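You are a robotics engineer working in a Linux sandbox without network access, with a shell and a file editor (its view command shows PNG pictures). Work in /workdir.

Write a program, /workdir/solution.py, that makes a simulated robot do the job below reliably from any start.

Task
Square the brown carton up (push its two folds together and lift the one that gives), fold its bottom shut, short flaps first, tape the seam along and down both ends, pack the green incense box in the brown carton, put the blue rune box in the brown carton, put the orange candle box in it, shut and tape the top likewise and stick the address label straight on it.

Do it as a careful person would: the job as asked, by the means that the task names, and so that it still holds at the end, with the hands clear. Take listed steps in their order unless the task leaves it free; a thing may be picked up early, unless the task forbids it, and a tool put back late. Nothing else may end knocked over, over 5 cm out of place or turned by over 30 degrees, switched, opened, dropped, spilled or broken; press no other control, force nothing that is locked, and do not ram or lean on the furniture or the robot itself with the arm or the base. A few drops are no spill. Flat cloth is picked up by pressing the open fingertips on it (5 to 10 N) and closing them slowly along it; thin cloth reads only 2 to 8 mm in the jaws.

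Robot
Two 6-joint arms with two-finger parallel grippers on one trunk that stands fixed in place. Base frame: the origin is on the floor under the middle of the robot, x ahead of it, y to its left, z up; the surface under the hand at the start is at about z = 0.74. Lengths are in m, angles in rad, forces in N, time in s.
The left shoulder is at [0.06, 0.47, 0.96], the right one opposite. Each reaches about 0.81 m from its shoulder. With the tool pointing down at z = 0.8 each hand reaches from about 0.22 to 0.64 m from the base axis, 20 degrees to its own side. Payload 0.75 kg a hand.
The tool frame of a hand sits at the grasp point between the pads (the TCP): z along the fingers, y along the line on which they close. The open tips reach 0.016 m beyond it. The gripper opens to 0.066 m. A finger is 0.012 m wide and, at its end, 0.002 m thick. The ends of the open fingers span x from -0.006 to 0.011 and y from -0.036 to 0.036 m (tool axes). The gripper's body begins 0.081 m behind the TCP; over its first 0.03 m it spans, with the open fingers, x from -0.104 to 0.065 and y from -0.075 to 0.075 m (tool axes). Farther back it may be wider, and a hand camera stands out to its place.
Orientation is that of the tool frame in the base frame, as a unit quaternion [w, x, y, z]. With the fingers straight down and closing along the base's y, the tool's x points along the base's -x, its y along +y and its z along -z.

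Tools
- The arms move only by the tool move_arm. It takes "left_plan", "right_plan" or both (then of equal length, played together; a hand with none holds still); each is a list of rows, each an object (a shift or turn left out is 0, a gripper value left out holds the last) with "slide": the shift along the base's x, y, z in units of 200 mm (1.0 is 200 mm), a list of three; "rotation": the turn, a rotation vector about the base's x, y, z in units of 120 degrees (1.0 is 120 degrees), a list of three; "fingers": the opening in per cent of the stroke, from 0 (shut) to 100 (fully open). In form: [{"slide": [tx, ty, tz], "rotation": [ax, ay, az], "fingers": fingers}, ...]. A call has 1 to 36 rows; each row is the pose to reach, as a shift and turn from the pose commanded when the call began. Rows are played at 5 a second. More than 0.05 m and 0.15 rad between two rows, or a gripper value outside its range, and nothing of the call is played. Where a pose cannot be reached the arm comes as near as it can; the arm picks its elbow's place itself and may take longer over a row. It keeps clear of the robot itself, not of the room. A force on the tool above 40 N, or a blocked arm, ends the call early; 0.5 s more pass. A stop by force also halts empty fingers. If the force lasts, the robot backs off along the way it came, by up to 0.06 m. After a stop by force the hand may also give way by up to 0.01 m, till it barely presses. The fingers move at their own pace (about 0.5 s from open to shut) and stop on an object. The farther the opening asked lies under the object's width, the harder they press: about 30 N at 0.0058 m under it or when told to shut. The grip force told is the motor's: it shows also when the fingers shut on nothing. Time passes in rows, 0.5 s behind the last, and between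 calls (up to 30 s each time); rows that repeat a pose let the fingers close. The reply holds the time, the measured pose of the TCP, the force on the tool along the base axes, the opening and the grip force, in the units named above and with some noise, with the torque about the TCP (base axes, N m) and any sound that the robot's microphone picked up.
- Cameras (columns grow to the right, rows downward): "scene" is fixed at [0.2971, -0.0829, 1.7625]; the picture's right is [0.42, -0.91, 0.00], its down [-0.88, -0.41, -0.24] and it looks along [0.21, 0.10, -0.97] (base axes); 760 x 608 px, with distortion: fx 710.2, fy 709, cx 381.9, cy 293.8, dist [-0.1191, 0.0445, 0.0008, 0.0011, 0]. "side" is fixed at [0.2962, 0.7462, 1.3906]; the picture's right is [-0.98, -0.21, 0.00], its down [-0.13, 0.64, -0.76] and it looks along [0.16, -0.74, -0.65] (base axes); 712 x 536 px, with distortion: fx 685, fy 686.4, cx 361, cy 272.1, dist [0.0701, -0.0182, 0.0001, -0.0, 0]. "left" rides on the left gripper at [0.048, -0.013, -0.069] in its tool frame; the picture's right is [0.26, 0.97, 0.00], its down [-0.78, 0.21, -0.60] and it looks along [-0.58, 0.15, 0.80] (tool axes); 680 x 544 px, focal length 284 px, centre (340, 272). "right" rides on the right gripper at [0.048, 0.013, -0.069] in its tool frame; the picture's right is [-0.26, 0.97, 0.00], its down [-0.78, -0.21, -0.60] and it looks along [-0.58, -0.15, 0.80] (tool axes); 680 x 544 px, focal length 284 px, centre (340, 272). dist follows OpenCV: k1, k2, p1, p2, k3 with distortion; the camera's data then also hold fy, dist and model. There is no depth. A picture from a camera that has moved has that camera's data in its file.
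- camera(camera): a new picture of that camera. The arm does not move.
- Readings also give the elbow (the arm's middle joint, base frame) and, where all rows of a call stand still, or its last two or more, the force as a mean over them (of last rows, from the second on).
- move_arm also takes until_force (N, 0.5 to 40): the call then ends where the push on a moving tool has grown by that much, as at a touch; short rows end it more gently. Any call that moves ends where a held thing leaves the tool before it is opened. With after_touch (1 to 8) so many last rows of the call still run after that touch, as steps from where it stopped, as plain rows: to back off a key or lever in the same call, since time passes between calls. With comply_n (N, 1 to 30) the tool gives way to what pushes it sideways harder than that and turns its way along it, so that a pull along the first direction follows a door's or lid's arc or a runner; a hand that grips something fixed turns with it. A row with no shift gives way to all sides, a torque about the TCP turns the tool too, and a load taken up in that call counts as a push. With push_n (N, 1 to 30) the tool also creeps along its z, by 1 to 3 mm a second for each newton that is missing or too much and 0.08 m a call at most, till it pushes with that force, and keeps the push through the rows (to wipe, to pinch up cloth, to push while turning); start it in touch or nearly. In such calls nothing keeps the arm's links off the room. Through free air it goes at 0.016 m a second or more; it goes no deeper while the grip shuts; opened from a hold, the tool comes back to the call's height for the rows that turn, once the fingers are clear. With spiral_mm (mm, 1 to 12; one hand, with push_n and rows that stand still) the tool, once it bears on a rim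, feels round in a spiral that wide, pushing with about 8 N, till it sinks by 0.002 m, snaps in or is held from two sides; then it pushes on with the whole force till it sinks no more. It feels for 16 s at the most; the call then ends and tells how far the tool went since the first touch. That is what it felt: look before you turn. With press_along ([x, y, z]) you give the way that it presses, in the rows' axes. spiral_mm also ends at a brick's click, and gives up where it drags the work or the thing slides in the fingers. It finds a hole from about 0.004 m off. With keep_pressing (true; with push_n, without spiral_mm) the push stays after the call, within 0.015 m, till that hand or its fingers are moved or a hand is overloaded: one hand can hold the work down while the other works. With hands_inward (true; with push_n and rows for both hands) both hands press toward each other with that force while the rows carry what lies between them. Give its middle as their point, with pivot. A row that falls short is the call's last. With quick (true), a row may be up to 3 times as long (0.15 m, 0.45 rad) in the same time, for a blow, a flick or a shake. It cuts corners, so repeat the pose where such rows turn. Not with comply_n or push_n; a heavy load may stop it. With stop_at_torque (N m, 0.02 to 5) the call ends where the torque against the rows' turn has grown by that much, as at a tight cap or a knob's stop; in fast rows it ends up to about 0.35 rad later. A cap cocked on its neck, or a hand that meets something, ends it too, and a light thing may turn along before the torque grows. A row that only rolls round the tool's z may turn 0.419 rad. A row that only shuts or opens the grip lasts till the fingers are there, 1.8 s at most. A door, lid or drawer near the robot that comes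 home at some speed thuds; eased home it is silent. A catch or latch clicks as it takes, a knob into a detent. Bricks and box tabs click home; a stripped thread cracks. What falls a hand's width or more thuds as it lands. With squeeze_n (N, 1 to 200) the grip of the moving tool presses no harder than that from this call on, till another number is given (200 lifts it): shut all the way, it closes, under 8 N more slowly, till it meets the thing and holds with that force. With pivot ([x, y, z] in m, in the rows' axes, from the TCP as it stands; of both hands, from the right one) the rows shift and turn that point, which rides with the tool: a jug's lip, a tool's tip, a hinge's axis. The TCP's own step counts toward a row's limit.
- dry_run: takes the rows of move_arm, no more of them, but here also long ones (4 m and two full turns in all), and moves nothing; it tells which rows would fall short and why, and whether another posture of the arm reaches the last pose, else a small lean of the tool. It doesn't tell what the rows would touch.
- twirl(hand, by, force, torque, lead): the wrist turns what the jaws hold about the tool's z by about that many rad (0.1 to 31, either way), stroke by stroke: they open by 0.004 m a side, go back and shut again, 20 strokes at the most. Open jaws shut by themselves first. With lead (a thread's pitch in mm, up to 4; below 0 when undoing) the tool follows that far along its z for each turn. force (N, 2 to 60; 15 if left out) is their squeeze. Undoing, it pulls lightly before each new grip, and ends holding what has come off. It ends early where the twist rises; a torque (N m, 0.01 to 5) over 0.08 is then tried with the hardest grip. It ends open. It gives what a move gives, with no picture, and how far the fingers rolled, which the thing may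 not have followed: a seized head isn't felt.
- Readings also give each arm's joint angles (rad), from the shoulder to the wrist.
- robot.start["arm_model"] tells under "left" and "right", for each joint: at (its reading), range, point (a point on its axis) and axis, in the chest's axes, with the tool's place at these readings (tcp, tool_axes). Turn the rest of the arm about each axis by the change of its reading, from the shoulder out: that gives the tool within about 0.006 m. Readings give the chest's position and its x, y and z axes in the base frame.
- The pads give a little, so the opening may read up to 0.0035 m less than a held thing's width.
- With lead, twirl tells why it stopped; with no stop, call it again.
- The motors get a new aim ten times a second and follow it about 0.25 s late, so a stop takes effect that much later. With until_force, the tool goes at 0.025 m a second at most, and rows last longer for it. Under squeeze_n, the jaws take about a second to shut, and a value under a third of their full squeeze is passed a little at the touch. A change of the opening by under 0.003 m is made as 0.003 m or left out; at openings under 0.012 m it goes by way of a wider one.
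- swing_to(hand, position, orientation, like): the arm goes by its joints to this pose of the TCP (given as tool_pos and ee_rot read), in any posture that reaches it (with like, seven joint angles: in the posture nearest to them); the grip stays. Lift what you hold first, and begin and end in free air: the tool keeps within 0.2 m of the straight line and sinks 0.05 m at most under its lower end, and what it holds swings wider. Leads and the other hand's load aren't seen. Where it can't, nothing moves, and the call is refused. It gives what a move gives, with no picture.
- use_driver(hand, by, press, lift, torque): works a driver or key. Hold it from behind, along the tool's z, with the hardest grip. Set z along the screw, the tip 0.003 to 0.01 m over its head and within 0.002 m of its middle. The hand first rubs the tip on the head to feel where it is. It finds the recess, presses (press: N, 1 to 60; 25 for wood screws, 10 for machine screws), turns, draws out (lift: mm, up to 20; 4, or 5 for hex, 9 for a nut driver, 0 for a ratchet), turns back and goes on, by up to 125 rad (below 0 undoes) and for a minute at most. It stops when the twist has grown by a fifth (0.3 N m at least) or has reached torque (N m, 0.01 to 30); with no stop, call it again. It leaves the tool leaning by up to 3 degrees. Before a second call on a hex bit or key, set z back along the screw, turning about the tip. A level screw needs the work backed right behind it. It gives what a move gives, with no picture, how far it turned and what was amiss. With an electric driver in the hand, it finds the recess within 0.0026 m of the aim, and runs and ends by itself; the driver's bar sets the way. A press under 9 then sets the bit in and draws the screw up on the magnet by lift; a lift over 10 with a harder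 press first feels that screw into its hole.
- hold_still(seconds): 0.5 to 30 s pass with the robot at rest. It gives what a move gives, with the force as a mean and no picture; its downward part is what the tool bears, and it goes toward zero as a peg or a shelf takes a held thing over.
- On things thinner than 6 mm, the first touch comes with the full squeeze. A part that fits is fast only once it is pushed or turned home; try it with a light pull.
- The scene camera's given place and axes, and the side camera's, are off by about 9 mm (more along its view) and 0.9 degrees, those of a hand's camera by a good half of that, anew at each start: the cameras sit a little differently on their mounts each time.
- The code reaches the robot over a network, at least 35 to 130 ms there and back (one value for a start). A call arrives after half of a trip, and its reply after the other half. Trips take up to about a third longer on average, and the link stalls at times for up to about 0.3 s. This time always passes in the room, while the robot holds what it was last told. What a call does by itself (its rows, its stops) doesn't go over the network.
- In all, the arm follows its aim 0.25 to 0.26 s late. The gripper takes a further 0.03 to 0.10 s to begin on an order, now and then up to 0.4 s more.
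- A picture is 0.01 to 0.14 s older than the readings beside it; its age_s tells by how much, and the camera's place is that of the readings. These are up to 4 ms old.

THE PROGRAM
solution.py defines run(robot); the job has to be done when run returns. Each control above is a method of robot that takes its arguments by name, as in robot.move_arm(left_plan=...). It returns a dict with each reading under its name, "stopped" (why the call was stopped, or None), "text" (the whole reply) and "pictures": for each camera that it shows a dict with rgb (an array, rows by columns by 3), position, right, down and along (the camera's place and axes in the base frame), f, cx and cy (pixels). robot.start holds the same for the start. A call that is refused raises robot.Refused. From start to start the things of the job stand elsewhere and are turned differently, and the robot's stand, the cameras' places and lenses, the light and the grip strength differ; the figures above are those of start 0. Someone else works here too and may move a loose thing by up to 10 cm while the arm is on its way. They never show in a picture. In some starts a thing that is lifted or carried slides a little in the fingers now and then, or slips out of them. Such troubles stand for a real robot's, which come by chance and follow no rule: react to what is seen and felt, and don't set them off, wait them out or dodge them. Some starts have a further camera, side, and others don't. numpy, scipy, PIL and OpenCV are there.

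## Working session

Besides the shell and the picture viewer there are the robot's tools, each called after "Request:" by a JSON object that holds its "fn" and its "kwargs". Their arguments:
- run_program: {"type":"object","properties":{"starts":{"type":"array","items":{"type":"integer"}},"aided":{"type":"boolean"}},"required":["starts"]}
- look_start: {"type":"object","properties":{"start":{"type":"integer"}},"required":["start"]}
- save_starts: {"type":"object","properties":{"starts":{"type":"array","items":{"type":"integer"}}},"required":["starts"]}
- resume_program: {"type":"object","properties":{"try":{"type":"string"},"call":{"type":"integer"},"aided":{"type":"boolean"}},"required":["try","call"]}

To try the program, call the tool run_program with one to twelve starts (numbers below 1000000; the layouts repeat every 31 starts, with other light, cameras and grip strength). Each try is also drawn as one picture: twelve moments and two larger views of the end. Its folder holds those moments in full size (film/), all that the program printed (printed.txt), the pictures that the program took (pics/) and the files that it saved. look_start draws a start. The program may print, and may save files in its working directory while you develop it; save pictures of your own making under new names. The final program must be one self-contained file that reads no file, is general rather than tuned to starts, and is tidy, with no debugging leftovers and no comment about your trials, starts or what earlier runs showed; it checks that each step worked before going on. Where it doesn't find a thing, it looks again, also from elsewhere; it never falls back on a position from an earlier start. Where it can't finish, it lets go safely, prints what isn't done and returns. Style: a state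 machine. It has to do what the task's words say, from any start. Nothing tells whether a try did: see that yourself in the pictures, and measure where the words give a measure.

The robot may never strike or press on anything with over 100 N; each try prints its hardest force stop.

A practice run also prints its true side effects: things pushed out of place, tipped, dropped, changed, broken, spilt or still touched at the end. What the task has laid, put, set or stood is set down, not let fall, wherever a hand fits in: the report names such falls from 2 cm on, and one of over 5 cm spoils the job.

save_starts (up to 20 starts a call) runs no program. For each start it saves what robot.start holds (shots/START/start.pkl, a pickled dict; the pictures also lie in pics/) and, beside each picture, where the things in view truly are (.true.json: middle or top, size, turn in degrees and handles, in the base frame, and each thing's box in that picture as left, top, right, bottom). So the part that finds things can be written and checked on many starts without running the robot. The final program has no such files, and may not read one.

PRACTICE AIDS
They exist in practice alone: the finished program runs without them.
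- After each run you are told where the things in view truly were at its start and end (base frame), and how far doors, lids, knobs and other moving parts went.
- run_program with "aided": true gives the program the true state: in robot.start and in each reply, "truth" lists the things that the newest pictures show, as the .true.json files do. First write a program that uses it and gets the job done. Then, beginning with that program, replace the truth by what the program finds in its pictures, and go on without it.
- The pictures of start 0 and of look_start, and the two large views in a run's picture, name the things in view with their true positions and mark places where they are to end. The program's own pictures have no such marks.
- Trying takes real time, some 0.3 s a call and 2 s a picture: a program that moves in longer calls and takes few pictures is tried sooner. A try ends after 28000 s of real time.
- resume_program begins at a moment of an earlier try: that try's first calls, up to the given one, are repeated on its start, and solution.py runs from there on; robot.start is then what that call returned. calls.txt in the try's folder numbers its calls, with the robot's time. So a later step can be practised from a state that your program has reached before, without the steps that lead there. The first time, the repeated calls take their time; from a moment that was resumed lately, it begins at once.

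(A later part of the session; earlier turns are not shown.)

View /workdir/v/m.png

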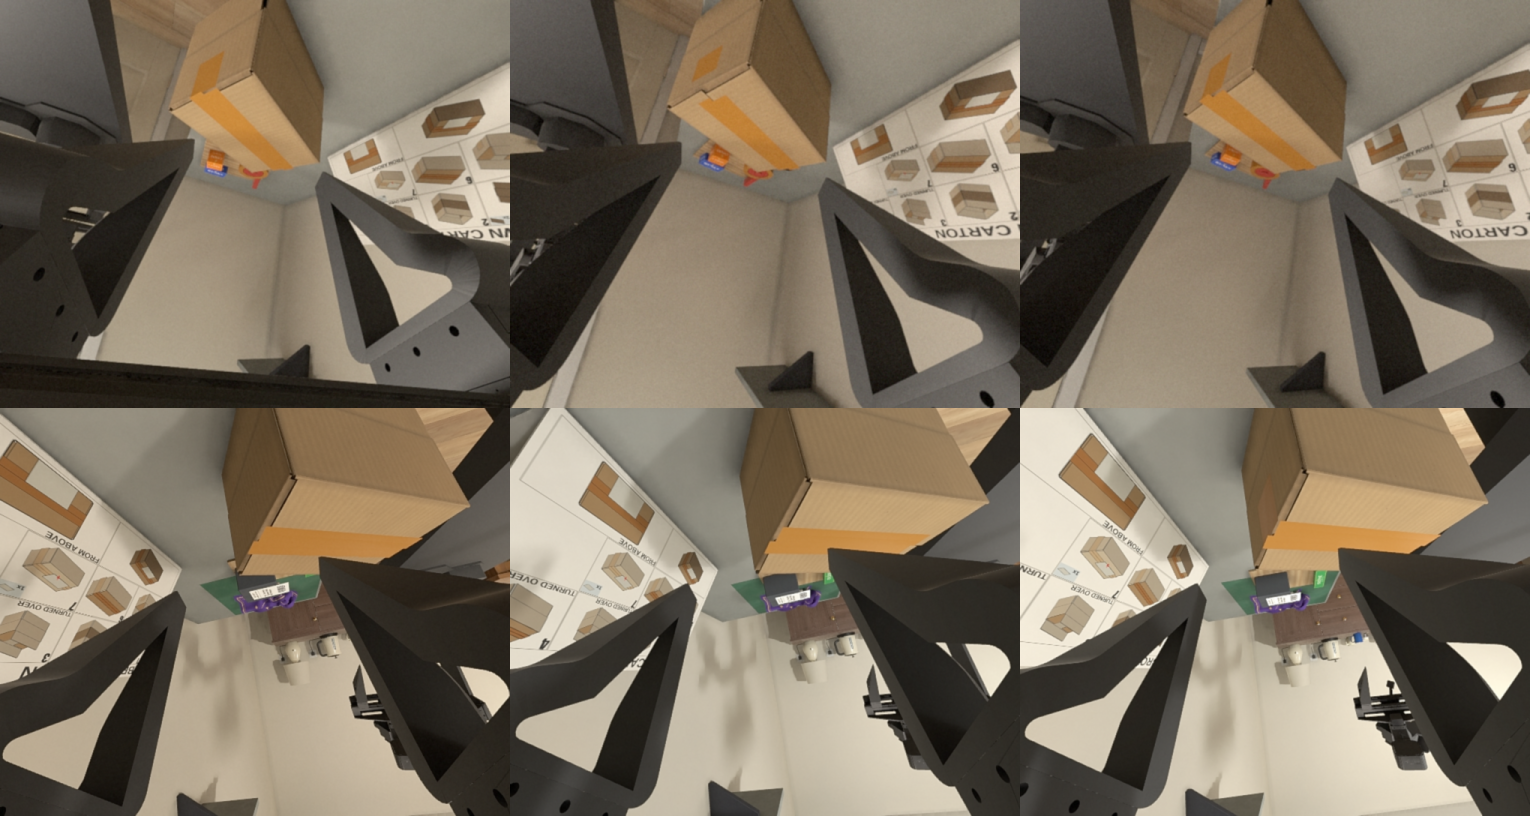

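```bash
cd /workdir; wc -l p/*.py; cat p/a_math.py p/b_things.py
```

```text
   239 p/a_math.py
   207 p/b_things.py
   293 p/c_sight.py
   239 p/d_motion.py
   116 p/e_plan.py
   275 p/f_cell.py
   411 p/g_carton.py
   260 p/h_tape.py
   122 p/i_pack.py
   137 p/j_job.py
   106 p/z_dbg.py
  2405 total
"""Erect a carton, tape it, pack three boxes, shut it and label it, with two soft arms."""

import itertools
import math
from collections import Counter
from enum import Enum
from functools import partial

import cv2
import numpy as np
from scipy.spatial.transform import Rotation

X, Y, Z = np.eye(3)
rad, deg = math.radians, math.degrees


class Trouble(Exception):
    """A step did not turn out as it should."""


class NoWay(Trouble):
    """No way was found to do a step; nothing has moved."""


# ------------------------------------------------------------------ geometry

def vec(*numbers):
    return np.array(numbers, float)


def norm(v):
    return float(np.linalg.norm(v))


def unit(v):
    return v / np.maximum(np.linalg.norm(v, axis=-1, keepdims=True), 1e-12)


def wrap(angle, period=2 * math.pi):
    return (angle + period / 2) % period - period / 2


def ramp(start, end, step):
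    """Values from start (left out) to end, at most a step apart."""
    return np.linspace(start, end, max(1, math.ceil(abs(end - start) / step)) + 1)[1:]


def rv(v):
    """Rotation matrix of a rotation vector."""
    return cv2.Rodrigues(np.array(v, float))[0]


def lg(R):
    """Rotation vector of a rotation matrix."""
    w = vec(R[2, 1] - R[1, 2], R[0, 2] - R[2, 0], R[1, 0] - R[0, 1]) / 2
    s, c = norm(w), (R[0, 0] + R[1, 1] + R[2, 2] - 1) / 2
    if c < -0.9:
        return Rotation.from_matrix(R).as_rotvec()
    return w if s < 1e-9 else w * (math.atan2(s, c) / s)


def spin(axis, angle):
    """Rotation matrix, or matrices, about a coordinate axis."""
    i, j, R = (axis + 1) % 3, (axis + 2) % 3, np.zeros(np.shape(angle) + (3, 3))
    c, s = np.cos(angle), np.sin(angle)
    R[..., axis, axis], R[..., i, i], R[..., j, j], R[..., j, i], R[..., i, j] = 1, c, c, s, -s
    return R


def Rx(angle):
    return spin(0, angle)


def Ry(angle):
    return spin(1, angle)


def Rz(angle):
    return spin(2, angle)


def from_quat(q):
    return Rotation.from_quat(np.roll(q, -1)).as_matrix()


def to_quat(R):
    return np.roll(Rotation.from_matrix(R).as_quat(), 1).tolist()


class Pose:
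    """A rigid frame; `@` chains frames or maps points."""

    def __init__(self, p=(0, 0, 0), R=None):
        self.p = np.array(p, float)
        self.R = np.eye(3) if R is None else R

    def __matmul__(self, other):
        if isinstance(other, Pose):
            return Pose(self.p + self.R @ other.p, self.R @ other.R)
        return np.asarray(other, float) @ self.R.T + self.p

    def inv(self):
        return Pose(-self.R.T @ self.p, self.R.T)

    def moved(self, shift):
        return Pose(self.p + shift, self.R)

    def backed(self, distance):
        return self.moved(-self.R[:, 2] * distance)

    def toward(self, other, t):
        return Pose(self.p + (other.p - self.p) * t, rv(lg(other.R @ self.R.T) * t) @ self.R)

    def gap(self, other):
        return norm(other.p - self.p), norm(lg(other.R @ self.R.T))

    @property
    def yaw(self):
        return math.atan2(self.R[1, 0], self.R[0, 0])


def flat_pose(x, y, yaw, z=0.0):
    return Pose((x, y, z), Rz(yaw))


def aim(heading, lean, roll=0.0):
    """Tool axes (angles in degrees): fingers down, leant so that they point towards the heading."""
    return Rz(rad(heading)) @ Ry(rad(180 - lean)) @ Rz(rad(roll))


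class Guess:
    """Numbers to be estimated: what is expected, how far off that may be (0: fixed) and the best value so far."""

    def __init__(self, expected, spread):
        self.expected, self.spread = np.array(expected, float), np.array(spread, float)
        self.value = self.expected.copy()

    @property
    def pose(self):
        return Pose(self.value[:3], rv(self.value[3:]))


# ------------------------------------------------------------------ arm model

UPPER_ARM, FOREARM, HAND_LENGTH, ELBOW_BEND = 0.30594, 0.3, 0.1997, 0.1974
LIMITS = np.array([[-3.054, 3.054], [-1.815, 1.2217], [0.035, 3.107],
                   [-3.054, 3.054], [-1.8326, 2.199], [-3.054, 3.054]])
RANGE = np.array([[-1.2, 1.75], [-0.7, 1.19], [0.47, 2.9],          # the part of the limits that plans may use
                  [-3.0, 3.0], [-1.79, 2.15], [-3.0, 3.0]])
STRAIGHT_WRIST = 0.2                                                # tool paths keep the wrist bent by more than this
STIFFNESS = vec(78, 340, 320, 48, 110, 25)
STROKE = 0.066
TIP, FORE_CORNER, REAR_CORNER = vec(0.003, 0, 0.016), vec(-0.003, 0, 0.016), vec(0.0095, 0, 0.016)

# The hand as balls (x, y, z, radius; tool frame). A finger's y counts from its pad.
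FINGER_BALLS = np.array([(x, r, z, r) for z, r, across in (
    (13.5, 2.5, (-1, 7)), (5, 3.5, (-3.5, 9)), (-5, 5, (-6, 10)), (-17, 7.5, (-8, 11)), (-33, 10.5, (-11, 12)),
    (-52, 14, (-14, 14)), (-72, 15, (-8, 8))) for x in across]) / 1000
HAND_BALLS = np.array([(0, y, -97, 18) for y in (-60, -30, 0, 30, 60)] + [
    (53, 0, -83, 17), (32, 0, -97, 12), (-82, 0, -118, 28), (-45, 0, -118, 18), (0, 0, -125, 32), (0, 0, -162, 31),
    (0, 0, -200, 37)]) / 1000
FINGERTIPS = 20         # so many of an arm's first balls make up the fingers' free ends


class Limb:
    """The geometry of the left arm (side 1) or the right one (side -1)."""

    def __init__(self, side):
        self.side, self.mounting = side, Guess(np.zeros(3), (0.004, 0.0025, 0.0025))

    @property
    def shoulder(self):
        return vec(0.06, 0.47 * self.side, 0.96) + self.mounting.value

    def chain(self, q):
        """For one posture or many: the tool's pose, the elbow, the wrist and the joints' axes."""
        m = -self.side
        R = Rz(m * q[..., 0]) @ Ry(q[..., 1] + ELBOW_BEND)
        elbow, pitch = self.shoulder + R[..., 2] * UPPER_ARM, R[..., 1]
        R = R @ Ry(q[..., 2] - ELBOW_BEND)
        wrist, fore = elbow + R[..., 2] * FOREARM, R[..., 2]
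        R = R @ Rz(m * q[..., 3])
        nod = R[..., 1]
        R = R @ Ry(q[..., 4]) @ Rz(m * q[..., 5])
        return Pose(wrist + R[..., 2] * HAND_LENGTH, R), elbow, wrist, (m * Z, pitch, pitch, m * fore, nod, m * R[..., 2])

    def fk(self, q):
        return self.chain(q)[0]

    def jacobian(self, q):
        tool, elbow, wrist, axes = self.chain(q)
        points = np.array([self.shoulder] * 2 + [elbow] + [wrist] * 3)
        return tool, np.vstack([np.cross(axes, tool.p - points).T, np.transpose(axes)])

    def ik(self, poses, bend):
        """Postures for these poses with the wrist bent one way (1) or the other (-1); too far gives a straight elbow."""
        m, R = -self.side, np.array([pose.R for pose in poses])
        w = np.array([pose.p for pose in poses]) - R[..., 2] * HAND_LENGTH - self.shoulder
        c = ((w * w).sum(-1) - UPPER_ARM ** 2 - FOREARM ** 2) / (2 * UPPER_ARM * FOREARM)
        waist, elbow = np.arctan2(w[:, 1], w[:, 0]), np.arccos(np.clip(c, -1, 1))
        lift = (np.arctan2(np.hypot(w[:, 0], w[:, 1]), w[:, 2])
                - np.arctan2(FOREARM * np.sin(elbow), UPPER_ARM + FOREARM * np.cos(elbow)))
        M = bend * np.swapaxes(Rz(waist) @ Ry(lift + elbow), 1, 2) @ R
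        return np.column_stack([m * waist, lift - ELBOW_BEND, elbow + ELBOW_BEND - np.maximum(c - 1, 0),
                                m * np.arctan2(M[:, 1, 2], M[:, 0, 2]), bend * np.arccos(np.clip(bend * M[:, 2, 2], -1, 1)),
                                m * np.arctan2(M[:, 2, 1], -M[:, 2, 0])])

    def sag_and_friction(self, q):
        """How far a joint's command has to lead its reading: against gravity, and against friction."""
        tool, elbow, wrist, axes = self.chain(q)
        base, along = self.shoulder, tool.R[:, 2]
        links = [(0.8, base + (elbow - base) * 0.7), (0.32, elbow + (wrist - elbow) * 0.35),
                 (0.41, elbow + (wrist - elbow) * 0.8), (0.1, wrist + along * 0.04),
                 (0.55, wrist + along * 0.1 - tool.R[:, 0] * 0.01)]
        torque, mass, moment = np.zeros(6), 0.0, np.zeros(3)
        for j, pivot in zip(range(5, 0, -1), (wrist, wrist, wrist, elbow, base)):
            mass, moment = mass + links[j - 1][0], moment + links[j - 1][0] * links[j - 1][1]
            lever = moment - mass * pivot
            torque[j] = 9.81 * (lever[0] * axes[j][1] - lever[1] * axes[j][0])
        sag = vec(0, -1.85, 0.9, 0, -1.0, 0) - vec(0, 2.85, 2.9, 16, 7, 0) * torque
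        return sag * 1e-3, vec(4.9, 4.0 + 1.2 * abs(torque[1]), 8.5, 4.3, 3.2, 7.5) * 1e-3

    def cover(self, postures, opening, held=None):
        """Middles (posture, ball, 3) and radii of the balls that cover the arm and what it holds."""
        fingers = [(FINGER_BALLS + vec(0, opening / 2, 0, 0)) * vec(1, side, 1, 1) for side in (1, -1)]
        own = np.vstack([np.stack(fingers, 1).reshape(-1, 4), HAND_BALLS] + ([] if held is None else [held]))
        tool, elbow, wrist, _ = self.chain(postures)
        links = [wrist + (elbow - wrist) * t for t in np.linspace(0.15, 1, 7)]
        links += [elbow + (self.shoulder - elbow) * t for t in (0.2, 0.4, 0.6)]
        middles = np.concatenate([tool.p[:, None] + own[:, :3] @ np.swapaxes(tool.R, 1, 2), np.stack(links, 1)], 1)
        return middles, np.r_[own[:, 3], 0.04, 0.04, 0.034, 0.03, 0.03, 0.035, 0.05, 0.05, 0.05, 0.05]


def ease(postures):
    """How far a run of postures stays from what an arm cannot do (rad); below 0 it cannot follow it."""
    if len(postures) > 1 and np.abs(np.diff(postures, axis=0)).max() > 2.5:
        return -1.0
    return float(min((postures - RANGE[:, 0]).min(), (RANGE[:, 1] - postures).min(),
                     np.abs(postures[:, 4]).min() - STRAIGHT_WRIST))


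# ------------------------------------------------------------------ things

TABLE, TRAY = 0.74, 0.749
LENGTH, WIDTH, HEIGHT, BOARD, FLAP = 0.22, 0.15, 0.101, 0.0035, 0.075
HALF_LENGTH, HALF_WIDTH = LENGTH / 2 + BOARD, WIDTH / 2 + BOARD
HINGE = {"left": 0.0472, "right": 0.0472, "near": 0.0513, "far": 0.0513}
ON_FLAPS, ON_BOTTOM = HINGE["near"] + FLAP, HINGE["near"] + BOARD / 2
BOXES = {"green incense box": ("green", (0.15, 0.036, 0.026)), "blue rune box": ("blue", (0.085, 0.052, 0.032)),
         "orange candle box": ("orange", (0.055, 0.055, 0.05))}
LABEL_LENGTH, LABEL_WIDTH, FEEDER_TOP = 0.114, 0.076, 0.824
ROLLER = 0.0125
ROUGHLY, CLOSELY = (0.03, 0.03, 0, 0, 0, 0.3), (0.004, 0.004, 0, 0, 0, 0.04)       # spreads of a pose on a level top


class Solid:
    """A box shape, or a drum about its z: the pose of its middle, its size and its colour."""

    def __init__(self, pose, size, colour=None, drum=False):
        self.pose = pose if isinstance(pose, Pose) else Pose(pose)
        self.half, self.colour, self.drum = np.asarray(size, float) / 2, colour, drum

    def placed(self, frame):
        return Solid(frame @ self.pose, self.half * 2, self.colour, self.drum)

    def distance(self, points):
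        """Signed distance of points from its surface."""
        local = (points - self.pose.p) @ self.pose.R
        d = np.abs(local) - self.half
        if self.drum:
            d[..., 0], d[..., 1] = np.hypot(local[..., 0], local[..., 1]) - self.half[0], -1
        return np.linalg.norm(np.maximum(d, 0), axis=-1) + np.minimum(d.max(axis=-1), 0)

    def corners(self):
        if self.drum:
            return self.pose @ self.edges(0.02)[0]
        return self.pose @ (self.half * np.array(list(itertools.product((-1, 1), repeat=3))))

    def edges(self, step):
        """Points along its edges and the edges' directions, in its own frame."""
        if self.drum:
            angle = ramp(0, 2 * math.pi, min(0.6, step / self.half[0]))
            rim = Rz(np.tile(angle, 2))
            return rim[..., 0] * self.half[0] + np.repeat([Z, -Z], len(angle), 0) * self.half[2], rim[..., 1]
        points, directions = [], []
        for axis in np.flatnonzero(self.half > step / 2):
            along, n = np.eye(3)[axis], round(2 * self.half[axis] / step)
            run = ((np.arange(n) + 0.5) / n * 2 - 1)[:, None] * along
            points += [(run + np.insert(signs, axis, 0)) * self.half for signs in itertools.product((-1, 1), repeat=2)]
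            directions += [np.tile(along, (4 * n, 1))]
        return np.vstack(points), np.vstack(directions)

    def hit(self, eye, rays):
        """How far along each ray from the eye it is met (inf if not), and its normal there."""
        o, d = (eye - self.pose.p) @ self.pose.R, rays @ self.pose.R + 1e-12
        near, far = (-self.half * np.sign(d) - o) / d, (self.half * np.sign(d) - o) / d
        if self.drum:
            a, b = (d[:, :2] ** 2).sum(1), d[:, :2] @ o[:2]
            root = b * b - a * (o[:2] @ o[:2] - self.half[0] ** 2)
            root = np.sign(root) * np.sqrt(np.abs(root))
            near[:, :2], far[:, :2] = ((-b - root) / a)[:, None], ((-b + root) / a)[:, None]
        depth = near.max(1)
        return np.where((depth < far.min(1)) & (depth > 0), depth, np.inf), self.pose.R.T[near.argmax(1)]

    def balls(self):
        """Rows (x, y, z, radius) of balls that roughly fill it."""
        radius = max(self.half.min(), 0.006)
        grid = [np.linspace(-1, 1, math.ceil(h / radius * 1.3)) * (h - radius) if h > radius else [0] for h in self.half]
        middles = self.pose @ np.array(list(itertools.product(*grid)))
        middles = middles[self.distance(middles) < -0.7 * self.half.min()]
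        return np.column_stack([middles, np.full(len(middles), radius)])


class Thing:
    """Solids that move as one. Its pose is a base, a correction that is being estimated, and how it rests."""

    def __init__(self, name, parts, rest=Pose(), symmetry=2 * math.pi, weight=0.0, balance=(0, 0, 0)):
        self.name, self.parts, self.rest, self.symmetry = name, parts, rest, symmetry
        self.weight, self.balance = weight, balance
        self.base = self.shift = None
        self.put(Pose())

    def put(self, base, spread=ROUGHLY):
        self.base, self.shift = base, Guess(np.zeros(6), spread)

    @property
    def ground(self):
        return self.base @ self.shift.pose

    @property
    def pose(self):
        return self.ground @ self.rest

    def solids(self):
        pose = self.pose
        return [part.placed(pose) for part in self.shape()]

    @property
    def centre(self):
        return np.mean([solid.pose.p for solid in self.solids()], axis=0)

    def shape(self):
        return self.parts

    def guesses(self):
        return [self.shift]


class Carton(Thing):
    """The carton about the middle of its walls: x along it to the left, y to the near wall, z to the end in work.

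    Its form is the angle between its walls, then how far each flap of that end is folded (degrees).
    """

    FLAPS = tuple(HINGE)

    def __init__(self):
        super().__init__("brown carton", [])
        self.form, self.bottom_shut = Guess((2, 0, 0, 0, 0), np.zeros(5)), False
        self.contents = {}              # boxes, with their poses on the frame of its top
        self.lay()

    def lay(self):
        self.rest, self.lying = Pose(Z * (TABLE + HALF_WIDTH), Rx(-math.pi / 2)), True

    def stand(self):
        self.rest, self.lying = Pose(Z * (TABLE + self.foot)), False

    def expect(self, **angles):
        """Set angles, by the name of a flap or as skew, each as (value, spread); the others stay as they are."""
        form = Guess(self.form.value, np.zeros(5))
        for name, (value, spread) in angles.items():
            i = (("skew",) + self.FLAPS).index(name)
            form.expected[i], form.value[i], form.spread[i] = value, value, spread
        self.form = form

    @property
    def foot(self):
        return ON_BOTTOM if self.bottom_shut else ON_FLAPS

    @property
    def skew(self):
        return self.form.value[0]

    def flap(self, name):
        return self.form.value[1 + self.FLAPS.index(name)]

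    @property
    def middle(self):
        return self.pose @ Pose(-X * WIDTH / 2 * math.cos(rad(self.skew)))

    @property
    def top(self):
        """The frame at the height of the walls' upper edge."""
        return self.middle @ Pose(Z * HEIGHT / 2)

    def shape(self):
        """The four walls, the four flaps of the end in work, the other four, then what is inside."""
        across = -vec(math.cos(rad(self.skew)), math.sin(rad(self.skew)), 0)
        near = Y * WIDTH / 2
        sides = ((near + (X * LENGTH + across * WIDTH) / 2, across, WIDTH),
                 (near + (across * WIDTH - X * LENGTH) / 2, -across, WIDTH),
                 (near, X, LENGTH), (near + across * WIDTH, -X, LENGTH))
        walls, flaps = [], {1: [], -1: []}
        for name, (inner, along, width) in zip(self.FLAPS, sides):
            wall = Pose(inner, np.column_stack([along, (-along[1], along[0], 0), Z])) @ Pose(Y * BOARD / 2)
            walls.append(Solid(wall, (width, BOARD, HEIGHT), "card"))
            for end, angle in ((1, self.flap(name)), (-1, 90.0 * self.bottom_shut)):
                plate = wall @ Pose(Z * end * HINGE[name], Rx(end * rad(angle))) @ Pose(Z * end * FLAP / 2)
                flaps[end].append(Solid(plate, (width - 0.004, BOARD, FLAP), "card"))
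        inside = [Solid(pose.moved(Z * HEIGHT / 2), box.parts[0].half * 2) for box, pose in self.contents.items()]
        return walls + flaps[1] + flaps[-1] + inside

    def guesses(self):
        return [self.shift, self.form]


def make_box(name):
    colour, size = BOXES[name]
    return Thing(name, [Solid(Pose(), size, colour)], Pose(Z * (TRAY + size[2] / 2)), math.pi, weight=0.8)


def make_gun():
    """The tape gun about its roller: x from the handle to the roller, y to the roll, z up as it lies."""
    return Thing("tape gun", [Solid((-0.229, 0.032, 0), (0.129, 0.02, 0.03), "red"),
                              Solid((-0.105, 0.059, 0), (0.074, 0.074, 0.05), "red", drum=True),
                              Solid((-0.105, 0.059, 0), (0.107, 0.107, 0.048), "tape", drum=True),
                              Solid((0, 0, 0), (0.025, 0.025, 0.052), "dark", drum=True),
                              Solid((-0.09, 0.02, -0.0275), (0.19, 0.05, 0.003))],
                 Pose(Z * (TRAY + 0.029)), weight=5.9, balance=(-0.12, 0.04, 0))


def make_feeder():
    """The feeder about its label, x from the label's free end inwards."""
    return Thing("label feeder", [Solid(Pose(), (LABEL_LENGTH, LABEL_WIDTH, 0.0006), "white"),
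                                  Solid((0.03, 0, -0.0385), (0.109, 0.118, 0.073), "dark")], Pose(Z * FEEDER_TOP))


def make_tray(name, length, width):
    return Thing(name, [Solid(Pose(), (length, width, TRAY - TABLE), "card")], Pose(Z * (TRAY + TABLE) / 2), math.pi)


def make_leaflet():
    """The leaflet about the middle of its foot; it leans towards x."""
    sheet = Pose(R=Ry(rad(30))) @ Pose(Z * 0.15)
    return Thing("leaflet", [Solid(sheet, (0.003, 0.42, 0.3), "white")], Pose(Z * (TABLE + 0.004)))
```

```bash
cd /workdir; cat p/d_motion.py p/e_plan.py
```

```text
# ------------------------------------------------------------------ motion

class Arm(Limb):
    """One soft arm: where it is, where it is meant to be, and the command that takes it there."""

    def __init__(self, hand, side):
        super().__init__(side)
        self.hand, self.told = hand, Limb(side)                                         # as the robot believes it to be
        self.offsets = Guess(np.zeros(6), np.radians([0.8, 0.5, 0.5, 2.5, 1.6, 2.2]))   # true angles less readings
        self.camera = Camera(hand, self)
        self.read = self.goal = self.asked = self.sent = None
        self.rub = np.zeros(6)          # the side on which each joint's friction bears
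        self.trim = np.zeros(6)         # what feedback has added to the command
        self.force = np.zeros(3)        # with which it is pushing
        self.width = 0.0
        self.thing = self.grasp = self.held = self.load = None
        self.carry(None)

    def carry(self, thing, grasp=Pose()):
        """Note what the hand holds, if anything, and that thing's pose in the tool frame."""
        self.thing, self.grasp = thing, grasp
        self.held = thing and np.vstack([part.placed(grasp).balls() for part in thing.parts])
        self.load = (thing.weight * Z, grasp @ thing.balance) if thing else (np.zeros(3), TIP)

    def take(self, reply):
        q = np.delete(np.array(reply[self.hand + "_joint angles"], float), 2)
        tool, J = self.told.jacobian(q)
        self.read = q + np.linalg.pinv(J[:3], 0.05) @ (np.array(reply[self.hand + "_tool_pos"]) - tool.p)
        self.width = reply[self.hand + "_gripper_width"]

    def restart(self, reply):
        """The robot has put its command where the arm stands."""
        self.sent = Pose(reply[self.hand + "_tool_pos"], from_quat(reply[self.hand + "_ee_rot"]))
        self.goal, self.asked, self.rub, self.trim, self.force = self.q, self.read, np.zeros(6), np.zeros(6), np.zeros(3)

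    @property
    def q(self):
        return self.read + self.offsets.value

    @property
    def pose(self):
        return self.fk(self.q)

    @property
    def aim(self):
        return self.fk(self.goal)

    def balls(self, postures=None, opening=None):
        postures = self.q[None] if postures is None else postures
        return self.cover(postures, self.width if opening is None else opening, self.held)

    def command(self, q, step=None):
        """The posture to ask for so that the arm goes to posture q, bearing its load and pushing as the step says."""
        self.rub = np.clip(self.rub + (q - self.goal) / 0.002, -1, 1)
        self.goal, self.force = q, step.force if step else np.zeros(3)
        sag, friction = self.sag_and_friction(q)
        lead = sag + friction * self.rub + self.trim
        tool, J = self.jacobian(q)
        for force, point in (self.load, (self.force, step.at if step else TIP)):
            lead = lead + J.T @ np.r_[force, np.cross(tool.R @ point, force)] / STIFFNESS
        return np.clip(q - self.offsets.value + lead, LIMITS[:, 0] + 0.003, LIMITS[:, 1] - 0.003)


class Step:
    """A pose on a tool path, with the force to push with at a point of the tool."""

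    def __init__(self, pose, force=(0, 0, 0), at=TIP):
        self.pose, self.force, self.at = pose, np.array(force, float), at

    def moved(self, shift):
        return Step(self.pose.moved(shift))

    def backed(self, distance):
        return Step(self.pose.backed(distance))

    def toward(self, other, t):
        return Step(self.pose.toward(other.pose, t), self.force + (other.force - self.force) * t, other.at)

    def rows_to(self, other, pace):
        shift, turn = self.pose.gap(other.pose)
        return math.ceil(max(1, shift / pace, turn / min(0.14, pace * 12), norm(other.force - self.force) / 2.6) - 0.05)


def touch(frame, point, axes, at=TIP, force=(0, 0, 0)):
    """The step that puts a point of the tool on a point of a frame; axes and force are given in that frame too."""
    return Step(frame @ Pose(point - axes @ at, axes), frame.R @ force, at)


def filled(steps, parts):
    """The steps after the first, each reached in its number of parts."""
    return [start.toward(end, (i + 1) / n) if i + 1 < n else end
            for start, end, n in zip(steps, steps[1:], parts) for i in range(n)]


def rows_between(arm, start, end):
    """Into how many rows a move between two postures has to be cut."""
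    n = max(1, math.ceil(np.abs(end - start).max() / 0.14))
    while True:
        tool = arm.fk(np.linspace(start, end, n + 1))
        shift = np.linalg.norm(np.diff(tool.p, axis=0), axis=1).max()
        turn = np.arccos(np.clip(((tool.R[1:] * tool.R[:-1]).sum(axis=(1, 2)) - 1) / 2, -1, 1)).max()
        worst = max(shift / 0.044, turn / 0.135)
        if worst <= 1:
            return n
        n = max(n + 1, math.ceil(n * worst))


class Body:
    """Both arms and the cameras, in true (calibrated) coordinates."""

    def __init__(self, robot):
        self.robot = robot
        self.arms = self.left, self.right = Arm("left", 1), Arm("right", -1)
        self.scene = Camera("scene")
        self.heard = []
        for arm in self.arms:
            arm.take(robot.start)
            arm.restart(robot.start)
            View(arm.camera, robot.start["pictures"][arm.hand], self.arms)

    def other(self, arm):
        return self.left if arm is self.right else self.right

    def call(self, name, **arguments):
        try:
            reply = getattr(self.robot, name)(**arguments)
        except self.robot.Refused as refusal:
            raise Trouble(f"{name} was refused: {refusal}") from None
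        if "left_tool_pos" in reply:
            for arm in self.arms:
                arm.take(reply)
        if reply.get("heard"):
            self.heard.append(str(reply["heard"]))
        return reply

    def picture(self, camera):
        return View(camera, self.call("camera", camera=camera.name)["pictures"][camera.name], self.arms)

    def check(self, reply, arms):
        fault = reply["stopped"] or next((key for key in reply if "out of reach" in key), None)
        if fault:
            for arm in arms:
                arm.restart(reply)
            raise Trouble(fault)

    def swing(self, arm, q, halvings=2):
        """Go to a posture by the joints, in shorter swings if need be; this also fixes what the command is."""
        start, asked = arm.goal, arm.command(q)
        pose = arm.told.fk(asked)
        try:
            reply = self.call("swing_to", hand=arm.hand, position=pose.p.tolist(), orientation=to_quat(pose.R),
                              like=np.insert(asked, 2, 0).tolist())
        except Trouble:
            arm.goal = start
            if not halvings:
                raise
            for posture in ((start + q) / 2, q):
                self.swing(arm, posture, halvings - 1)
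        else:
            arm.asked, arm.sent = asked, pose
            self.check(reply, [arm])

    def play(self, plans, opening=None, **options):
        """Play lists of (posture, step), one for each arm, together."""
        rows = {arm: [] for arm in plans}
        for i in range(max(len(plan) for plan in plans.values())):
            asked = {arm: arm.command(*plan[min(i, len(plan) - 1)]) for arm, plan in plans.items()}
            parts = max(rows_between(arm, arm.asked, asked[arm]) for arm in plans)
            for arm in plans:
                rows[arm] += [arm.told.fk(q) for q in np.linspace(arm.asked, asked[arm], parts + 1)[1:]]
                arm.asked = asked[arm]
        fingers = {} if opening is None else {"fingers": float(np.clip(opening / STROKE * 100, 0, 100))}
        for first in range(0, len(rows[next(iter(plans))]), 36):
            arguments = dict(options)
            for arm in plans:
                base, part = arm.sent, rows[arm][first:first + 36]
                arguments[arm.hand + "_plan"] = [{"slide": ((pose.p - base.p) / 0.2).tolist(), **fingers,
                                                  "rotation": (lg(pose.R @ base.R.T) / rad(120)).tolist()} for pose in part]
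                arm.sent = part[-1]
            self.check(self.call("move_arm", **arguments), plans)

    def follow(self, paths, pace=0.025, opening=None):
        """Go straight from step to step at so many metres a row; the arms' lists are equally long and run together."""
        paths = {arm: [Step(arm.aim, arm.force)] + steps for arm, steps in paths.items()}
        parts = np.max([[a.rows_to(b, pace) for a, b in zip(steps, steps[1:])] for steps in paths.values()], axis=0)
        plans = {}
        for arm, steps in paths.items():
            steps = filled(steps, parts)
            postures = arm.ik([step.pose for step in steps], np.sign(arm.goal[4]))
            if ease(np.vstack([arm.goal, postures])) < -0.12:
                raise Trouble(f"the {arm.hand} arm cannot follow its path")
            plans[arm] = list(zip(postures, steps))
        self.play(plans, opening)

    def pass_through(self, arm, postures, opening=None):
        """Go through postures by the joints. A straight wrist is crossed by swings, as tool paths stick there."""
        fine = [q for a, b in zip([arm.goal] + postures, postures)
                for q in a + (b - a) * ramp(0, 1, 0.13 / max(np.abs(b - a).max(), 1e-6))[:, None]]
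        run, crossing = [], abs(arm.goal[4]) < STRAIGHT_WRIST * 0.9
        for q in fine:
            bent = abs(q[4]) > STRAIGHT_WRIST * 0.9
            if bent and not crossing:
                run.append((q, None))
                continue
            if run:
                self.play({arm: run}, opening)
            run, crossing = [], not bent
            if bent or (np.abs(q - arm.goal).max() > 0.45 and abs(q[4]) > 0.06):
                self.swing(arm, q)
        if run or opening is not None:
            self.play({arm: run or [(arm.goal, None)]}, opening)

    def settle(self, *arms, within=0.0012):
        """In free air, take out what is left between aim and reading."""
        for _ in range(3):
            off = [arm for arm in arms
                   if norm(arm.pose @ TIP - arm.aim @ TIP) > within or arm.pose.gap(arm.aim)[1] > 0.012]
            if not off:
                break
            for arm in off:
                error = arm.goal - arm.q
                matters = np.abs(error) > vec(1, 1, 1.5, 2.5, 2.5, 5) * 1e-3
                turning = matters & (np.sign(error) != np.sign(arm.rub))
                arm.rub = np.where(matters, np.sign(error), arm.rub)
                arm.trim = np.clip(arm.trim + np.where(turning, 0.3, 0.9) * error * matters, -0.06, 0.06)
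            self.play({arm: [(arm.goal, None)] for arm in off})

    def feel(self, steps, height, point):
        """Lower hands under their steps till a point of each bears on a level top; tells how far off that reads."""
        for depth, pace in ((0.008, 0.012), (-0.007, 0.003)):
            self.follow({arm: [step.moved(Z * (height + depth - (step.pose @ point)[2]))] for arm, step in steps.items()}, pace)
            if depth > 0:
                self.settle(*steps)
        return {arm: (arm.pose @ point)[2] - height for arm in steps}

    def grip(self, arms, opening):
        self.play({arm: [(arm.goal, None)] * 2 for arm in arms}, opening)


# ------------------------------------------------------------------ planning

ROOMY = 0.04            # clearances count up to this


def clearance(balls, solids, touchable=(), other=None):
    """For each posture, how far the balls stay from the solids and from other balls. Fingertips may meet the touchable."""
    middles, radii = balls
    room = np.full(middles.shape[:2], ROOMY)
    for solid, first in [(solid, 0) for solid in solids] + [(solid, FINGERTIPS) for solid in touchable]:
        extent = np.abs(solid.pose.R) @ solid.half + ROOMY
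        near = (np.abs(middles - solid.pose.p) < extent + radii[:, None]).all(-1)
        near[:, :first] = False
        if near.any():
            room[near] = np.minimum(room[near], solid.distance(middles[near]) - radii[np.nonzero(near)[1]])
    room = room.min(1)
    if other is not None:
        theirs = np.broadcast_to(other[0], (len(middles),) + other[0].shape[1:])
        squares = ((middles ** 2).sum(-1)[..., None] + (theirs ** 2).sum(-1)[:, None]
                   - 2 * middles @ np.swapaxes(theirs, 1, 2))
        room = np.minimum(room, (np.sqrt(np.maximum(squares, 0)) - radii[:, None] - other[1]).min(axis=(1, 2)))
    return room


class Way:
    """A way of doing a tool path: what made it and with which option, its steps and postures, and how well it goes."""

    def __init__(self, make, option, steps, postures):
        self.make, self.option, self.steps, self.postures = make, option, steps, postures
        self.ease, self.room, self.merit = ease(postures), ROOMY, 0.0

    def anew(self):
        """Its steps for where the things are now known to be."""
        return self.make(*self.option)


def best_way(arm, make, options, room, cost=None, least=0.002, enough=0.015, bends=(1, -1)):
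    """Among the tool paths make(*option), the best that the arm can follow with room(postures) to spare; else None.

    Of two that both go with ease, the one of less cost(*option) wins.
    """
    best = None
    for price, option in sorted(((cost(*option) if cost else 0, option) for option in options), key=lambda pair: pair[0]):
        if best and best.merit > 0.19 - price:
            break
        steps = make(*option)
        if any(norm(step.pose @ (-Z * HAND_LENGTH) - arm.shoulder) > UPPER_ARM + FOREARM for step in steps):
            continue
        poses = [step.pose for step in steps[:1] + filled(steps, [3] * len(steps))]
        for bend in bends:
            way = Way(make, option, steps, arm.ik(poses, bend))
            way.merit = min(way.ease, 0.2) - price - 0.004 * np.abs(way.postures[0] - arm.goal).sum()
            if way.ease > 0 and (best is None or way.merit > best.merit):
                way.room = room(way.postures).min()
                way.merit -= 25 * max(0, enough - way.room)
                if way.room > least and (best is None or way.merit > best.merit):
                    best = way
    return best


def merit(plan, *arguments):
    """How well the way or ways that this plan gives go, up to 1; -1 if there are none."""
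    try:
        ways = plan(*arguments)
    except Trouble:
        return -1.0
    ways = [ways] if isinstance(ways, Way) else ways.values()
    return min(min(way.ease / 0.15, way.room / 0.015, 1.0) for way in ways)


def best_of(options, value, cost):
    """The option whose value, which is 1 at most, less its cost is greatest; and that value."""
    best = (-np.inf, None, -1.0)
    for option in sorted(options, key=lambda option: cost(*option)):
        if best[0] > 1 - cost(*option):
            break
        worth = value(*option)
        best = max(best, (worth - cost(*option), option, worth), key=lambda entry: entry[0])
    return best[1:]


def route(arm, goal, solids, other, opening=None, allowed=None):
    """Postures, ending at the goal, between which the joints can turn evenly without meeting anything."""
    start, random = arm.goal, np.random.default_rng(0)
    opening = max(arm.width, opening or 0)

    def room(postures):
        return clearance(arm.balls(postures, opening), solids, (), other)

    ends = np.array([start, goal])
    tight = room(ends)
    tight = np.minimum(tight * 0.7, tight - 0.002)

    def free(a, b):
        postures = np.linspace(a, b, 2 + int((np.abs(b - a) * (14, 14, 11, 5, 6, 3)).sum() * 2))
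        need = (tight + 0.03 * np.abs(postures[:, None] - ends).sum(-1)).min(1)
        return (allowed is None or allowed(postures)) and (room(postures) > np.minimum(need, 0.02)).all()

    if free(start, goal):
        return [goal]
    reached = [[start], [goal]]
    for attempt in range(400):
        for end, near, far in ((0, *reached), (1, *reached[::-1])):
            wild = min(1.0, 0.15 + attempt / 120)
            via = (ends[end] + (ends[1 - end] - ends[end]) * random.uniform(0, 0.5) * random.integers(0, 2, 6)
                   - vec(0, 0.6, 0, 0, 0, 0) * random.uniform(0.1, 1) + random.normal(0, wild, 6) * (0.3, 0.2, 0.4, 1, 0.7, 1))
            via = np.clip(via, RANGE[:, 0], RANGE[:, 1])
            if not free(ends[end], via):
                continue
            near.append(via)
            for partner in [far[0]] + sorted(far[1:], key=lambda q: np.abs(q - via).sum())[:2]:
                if free(via, partner):
                    return ([via, partner] if end == 0 else [partner, via]) + [goal]
    raise NoWay(f"no free way for the {arm.hand} arm")
```

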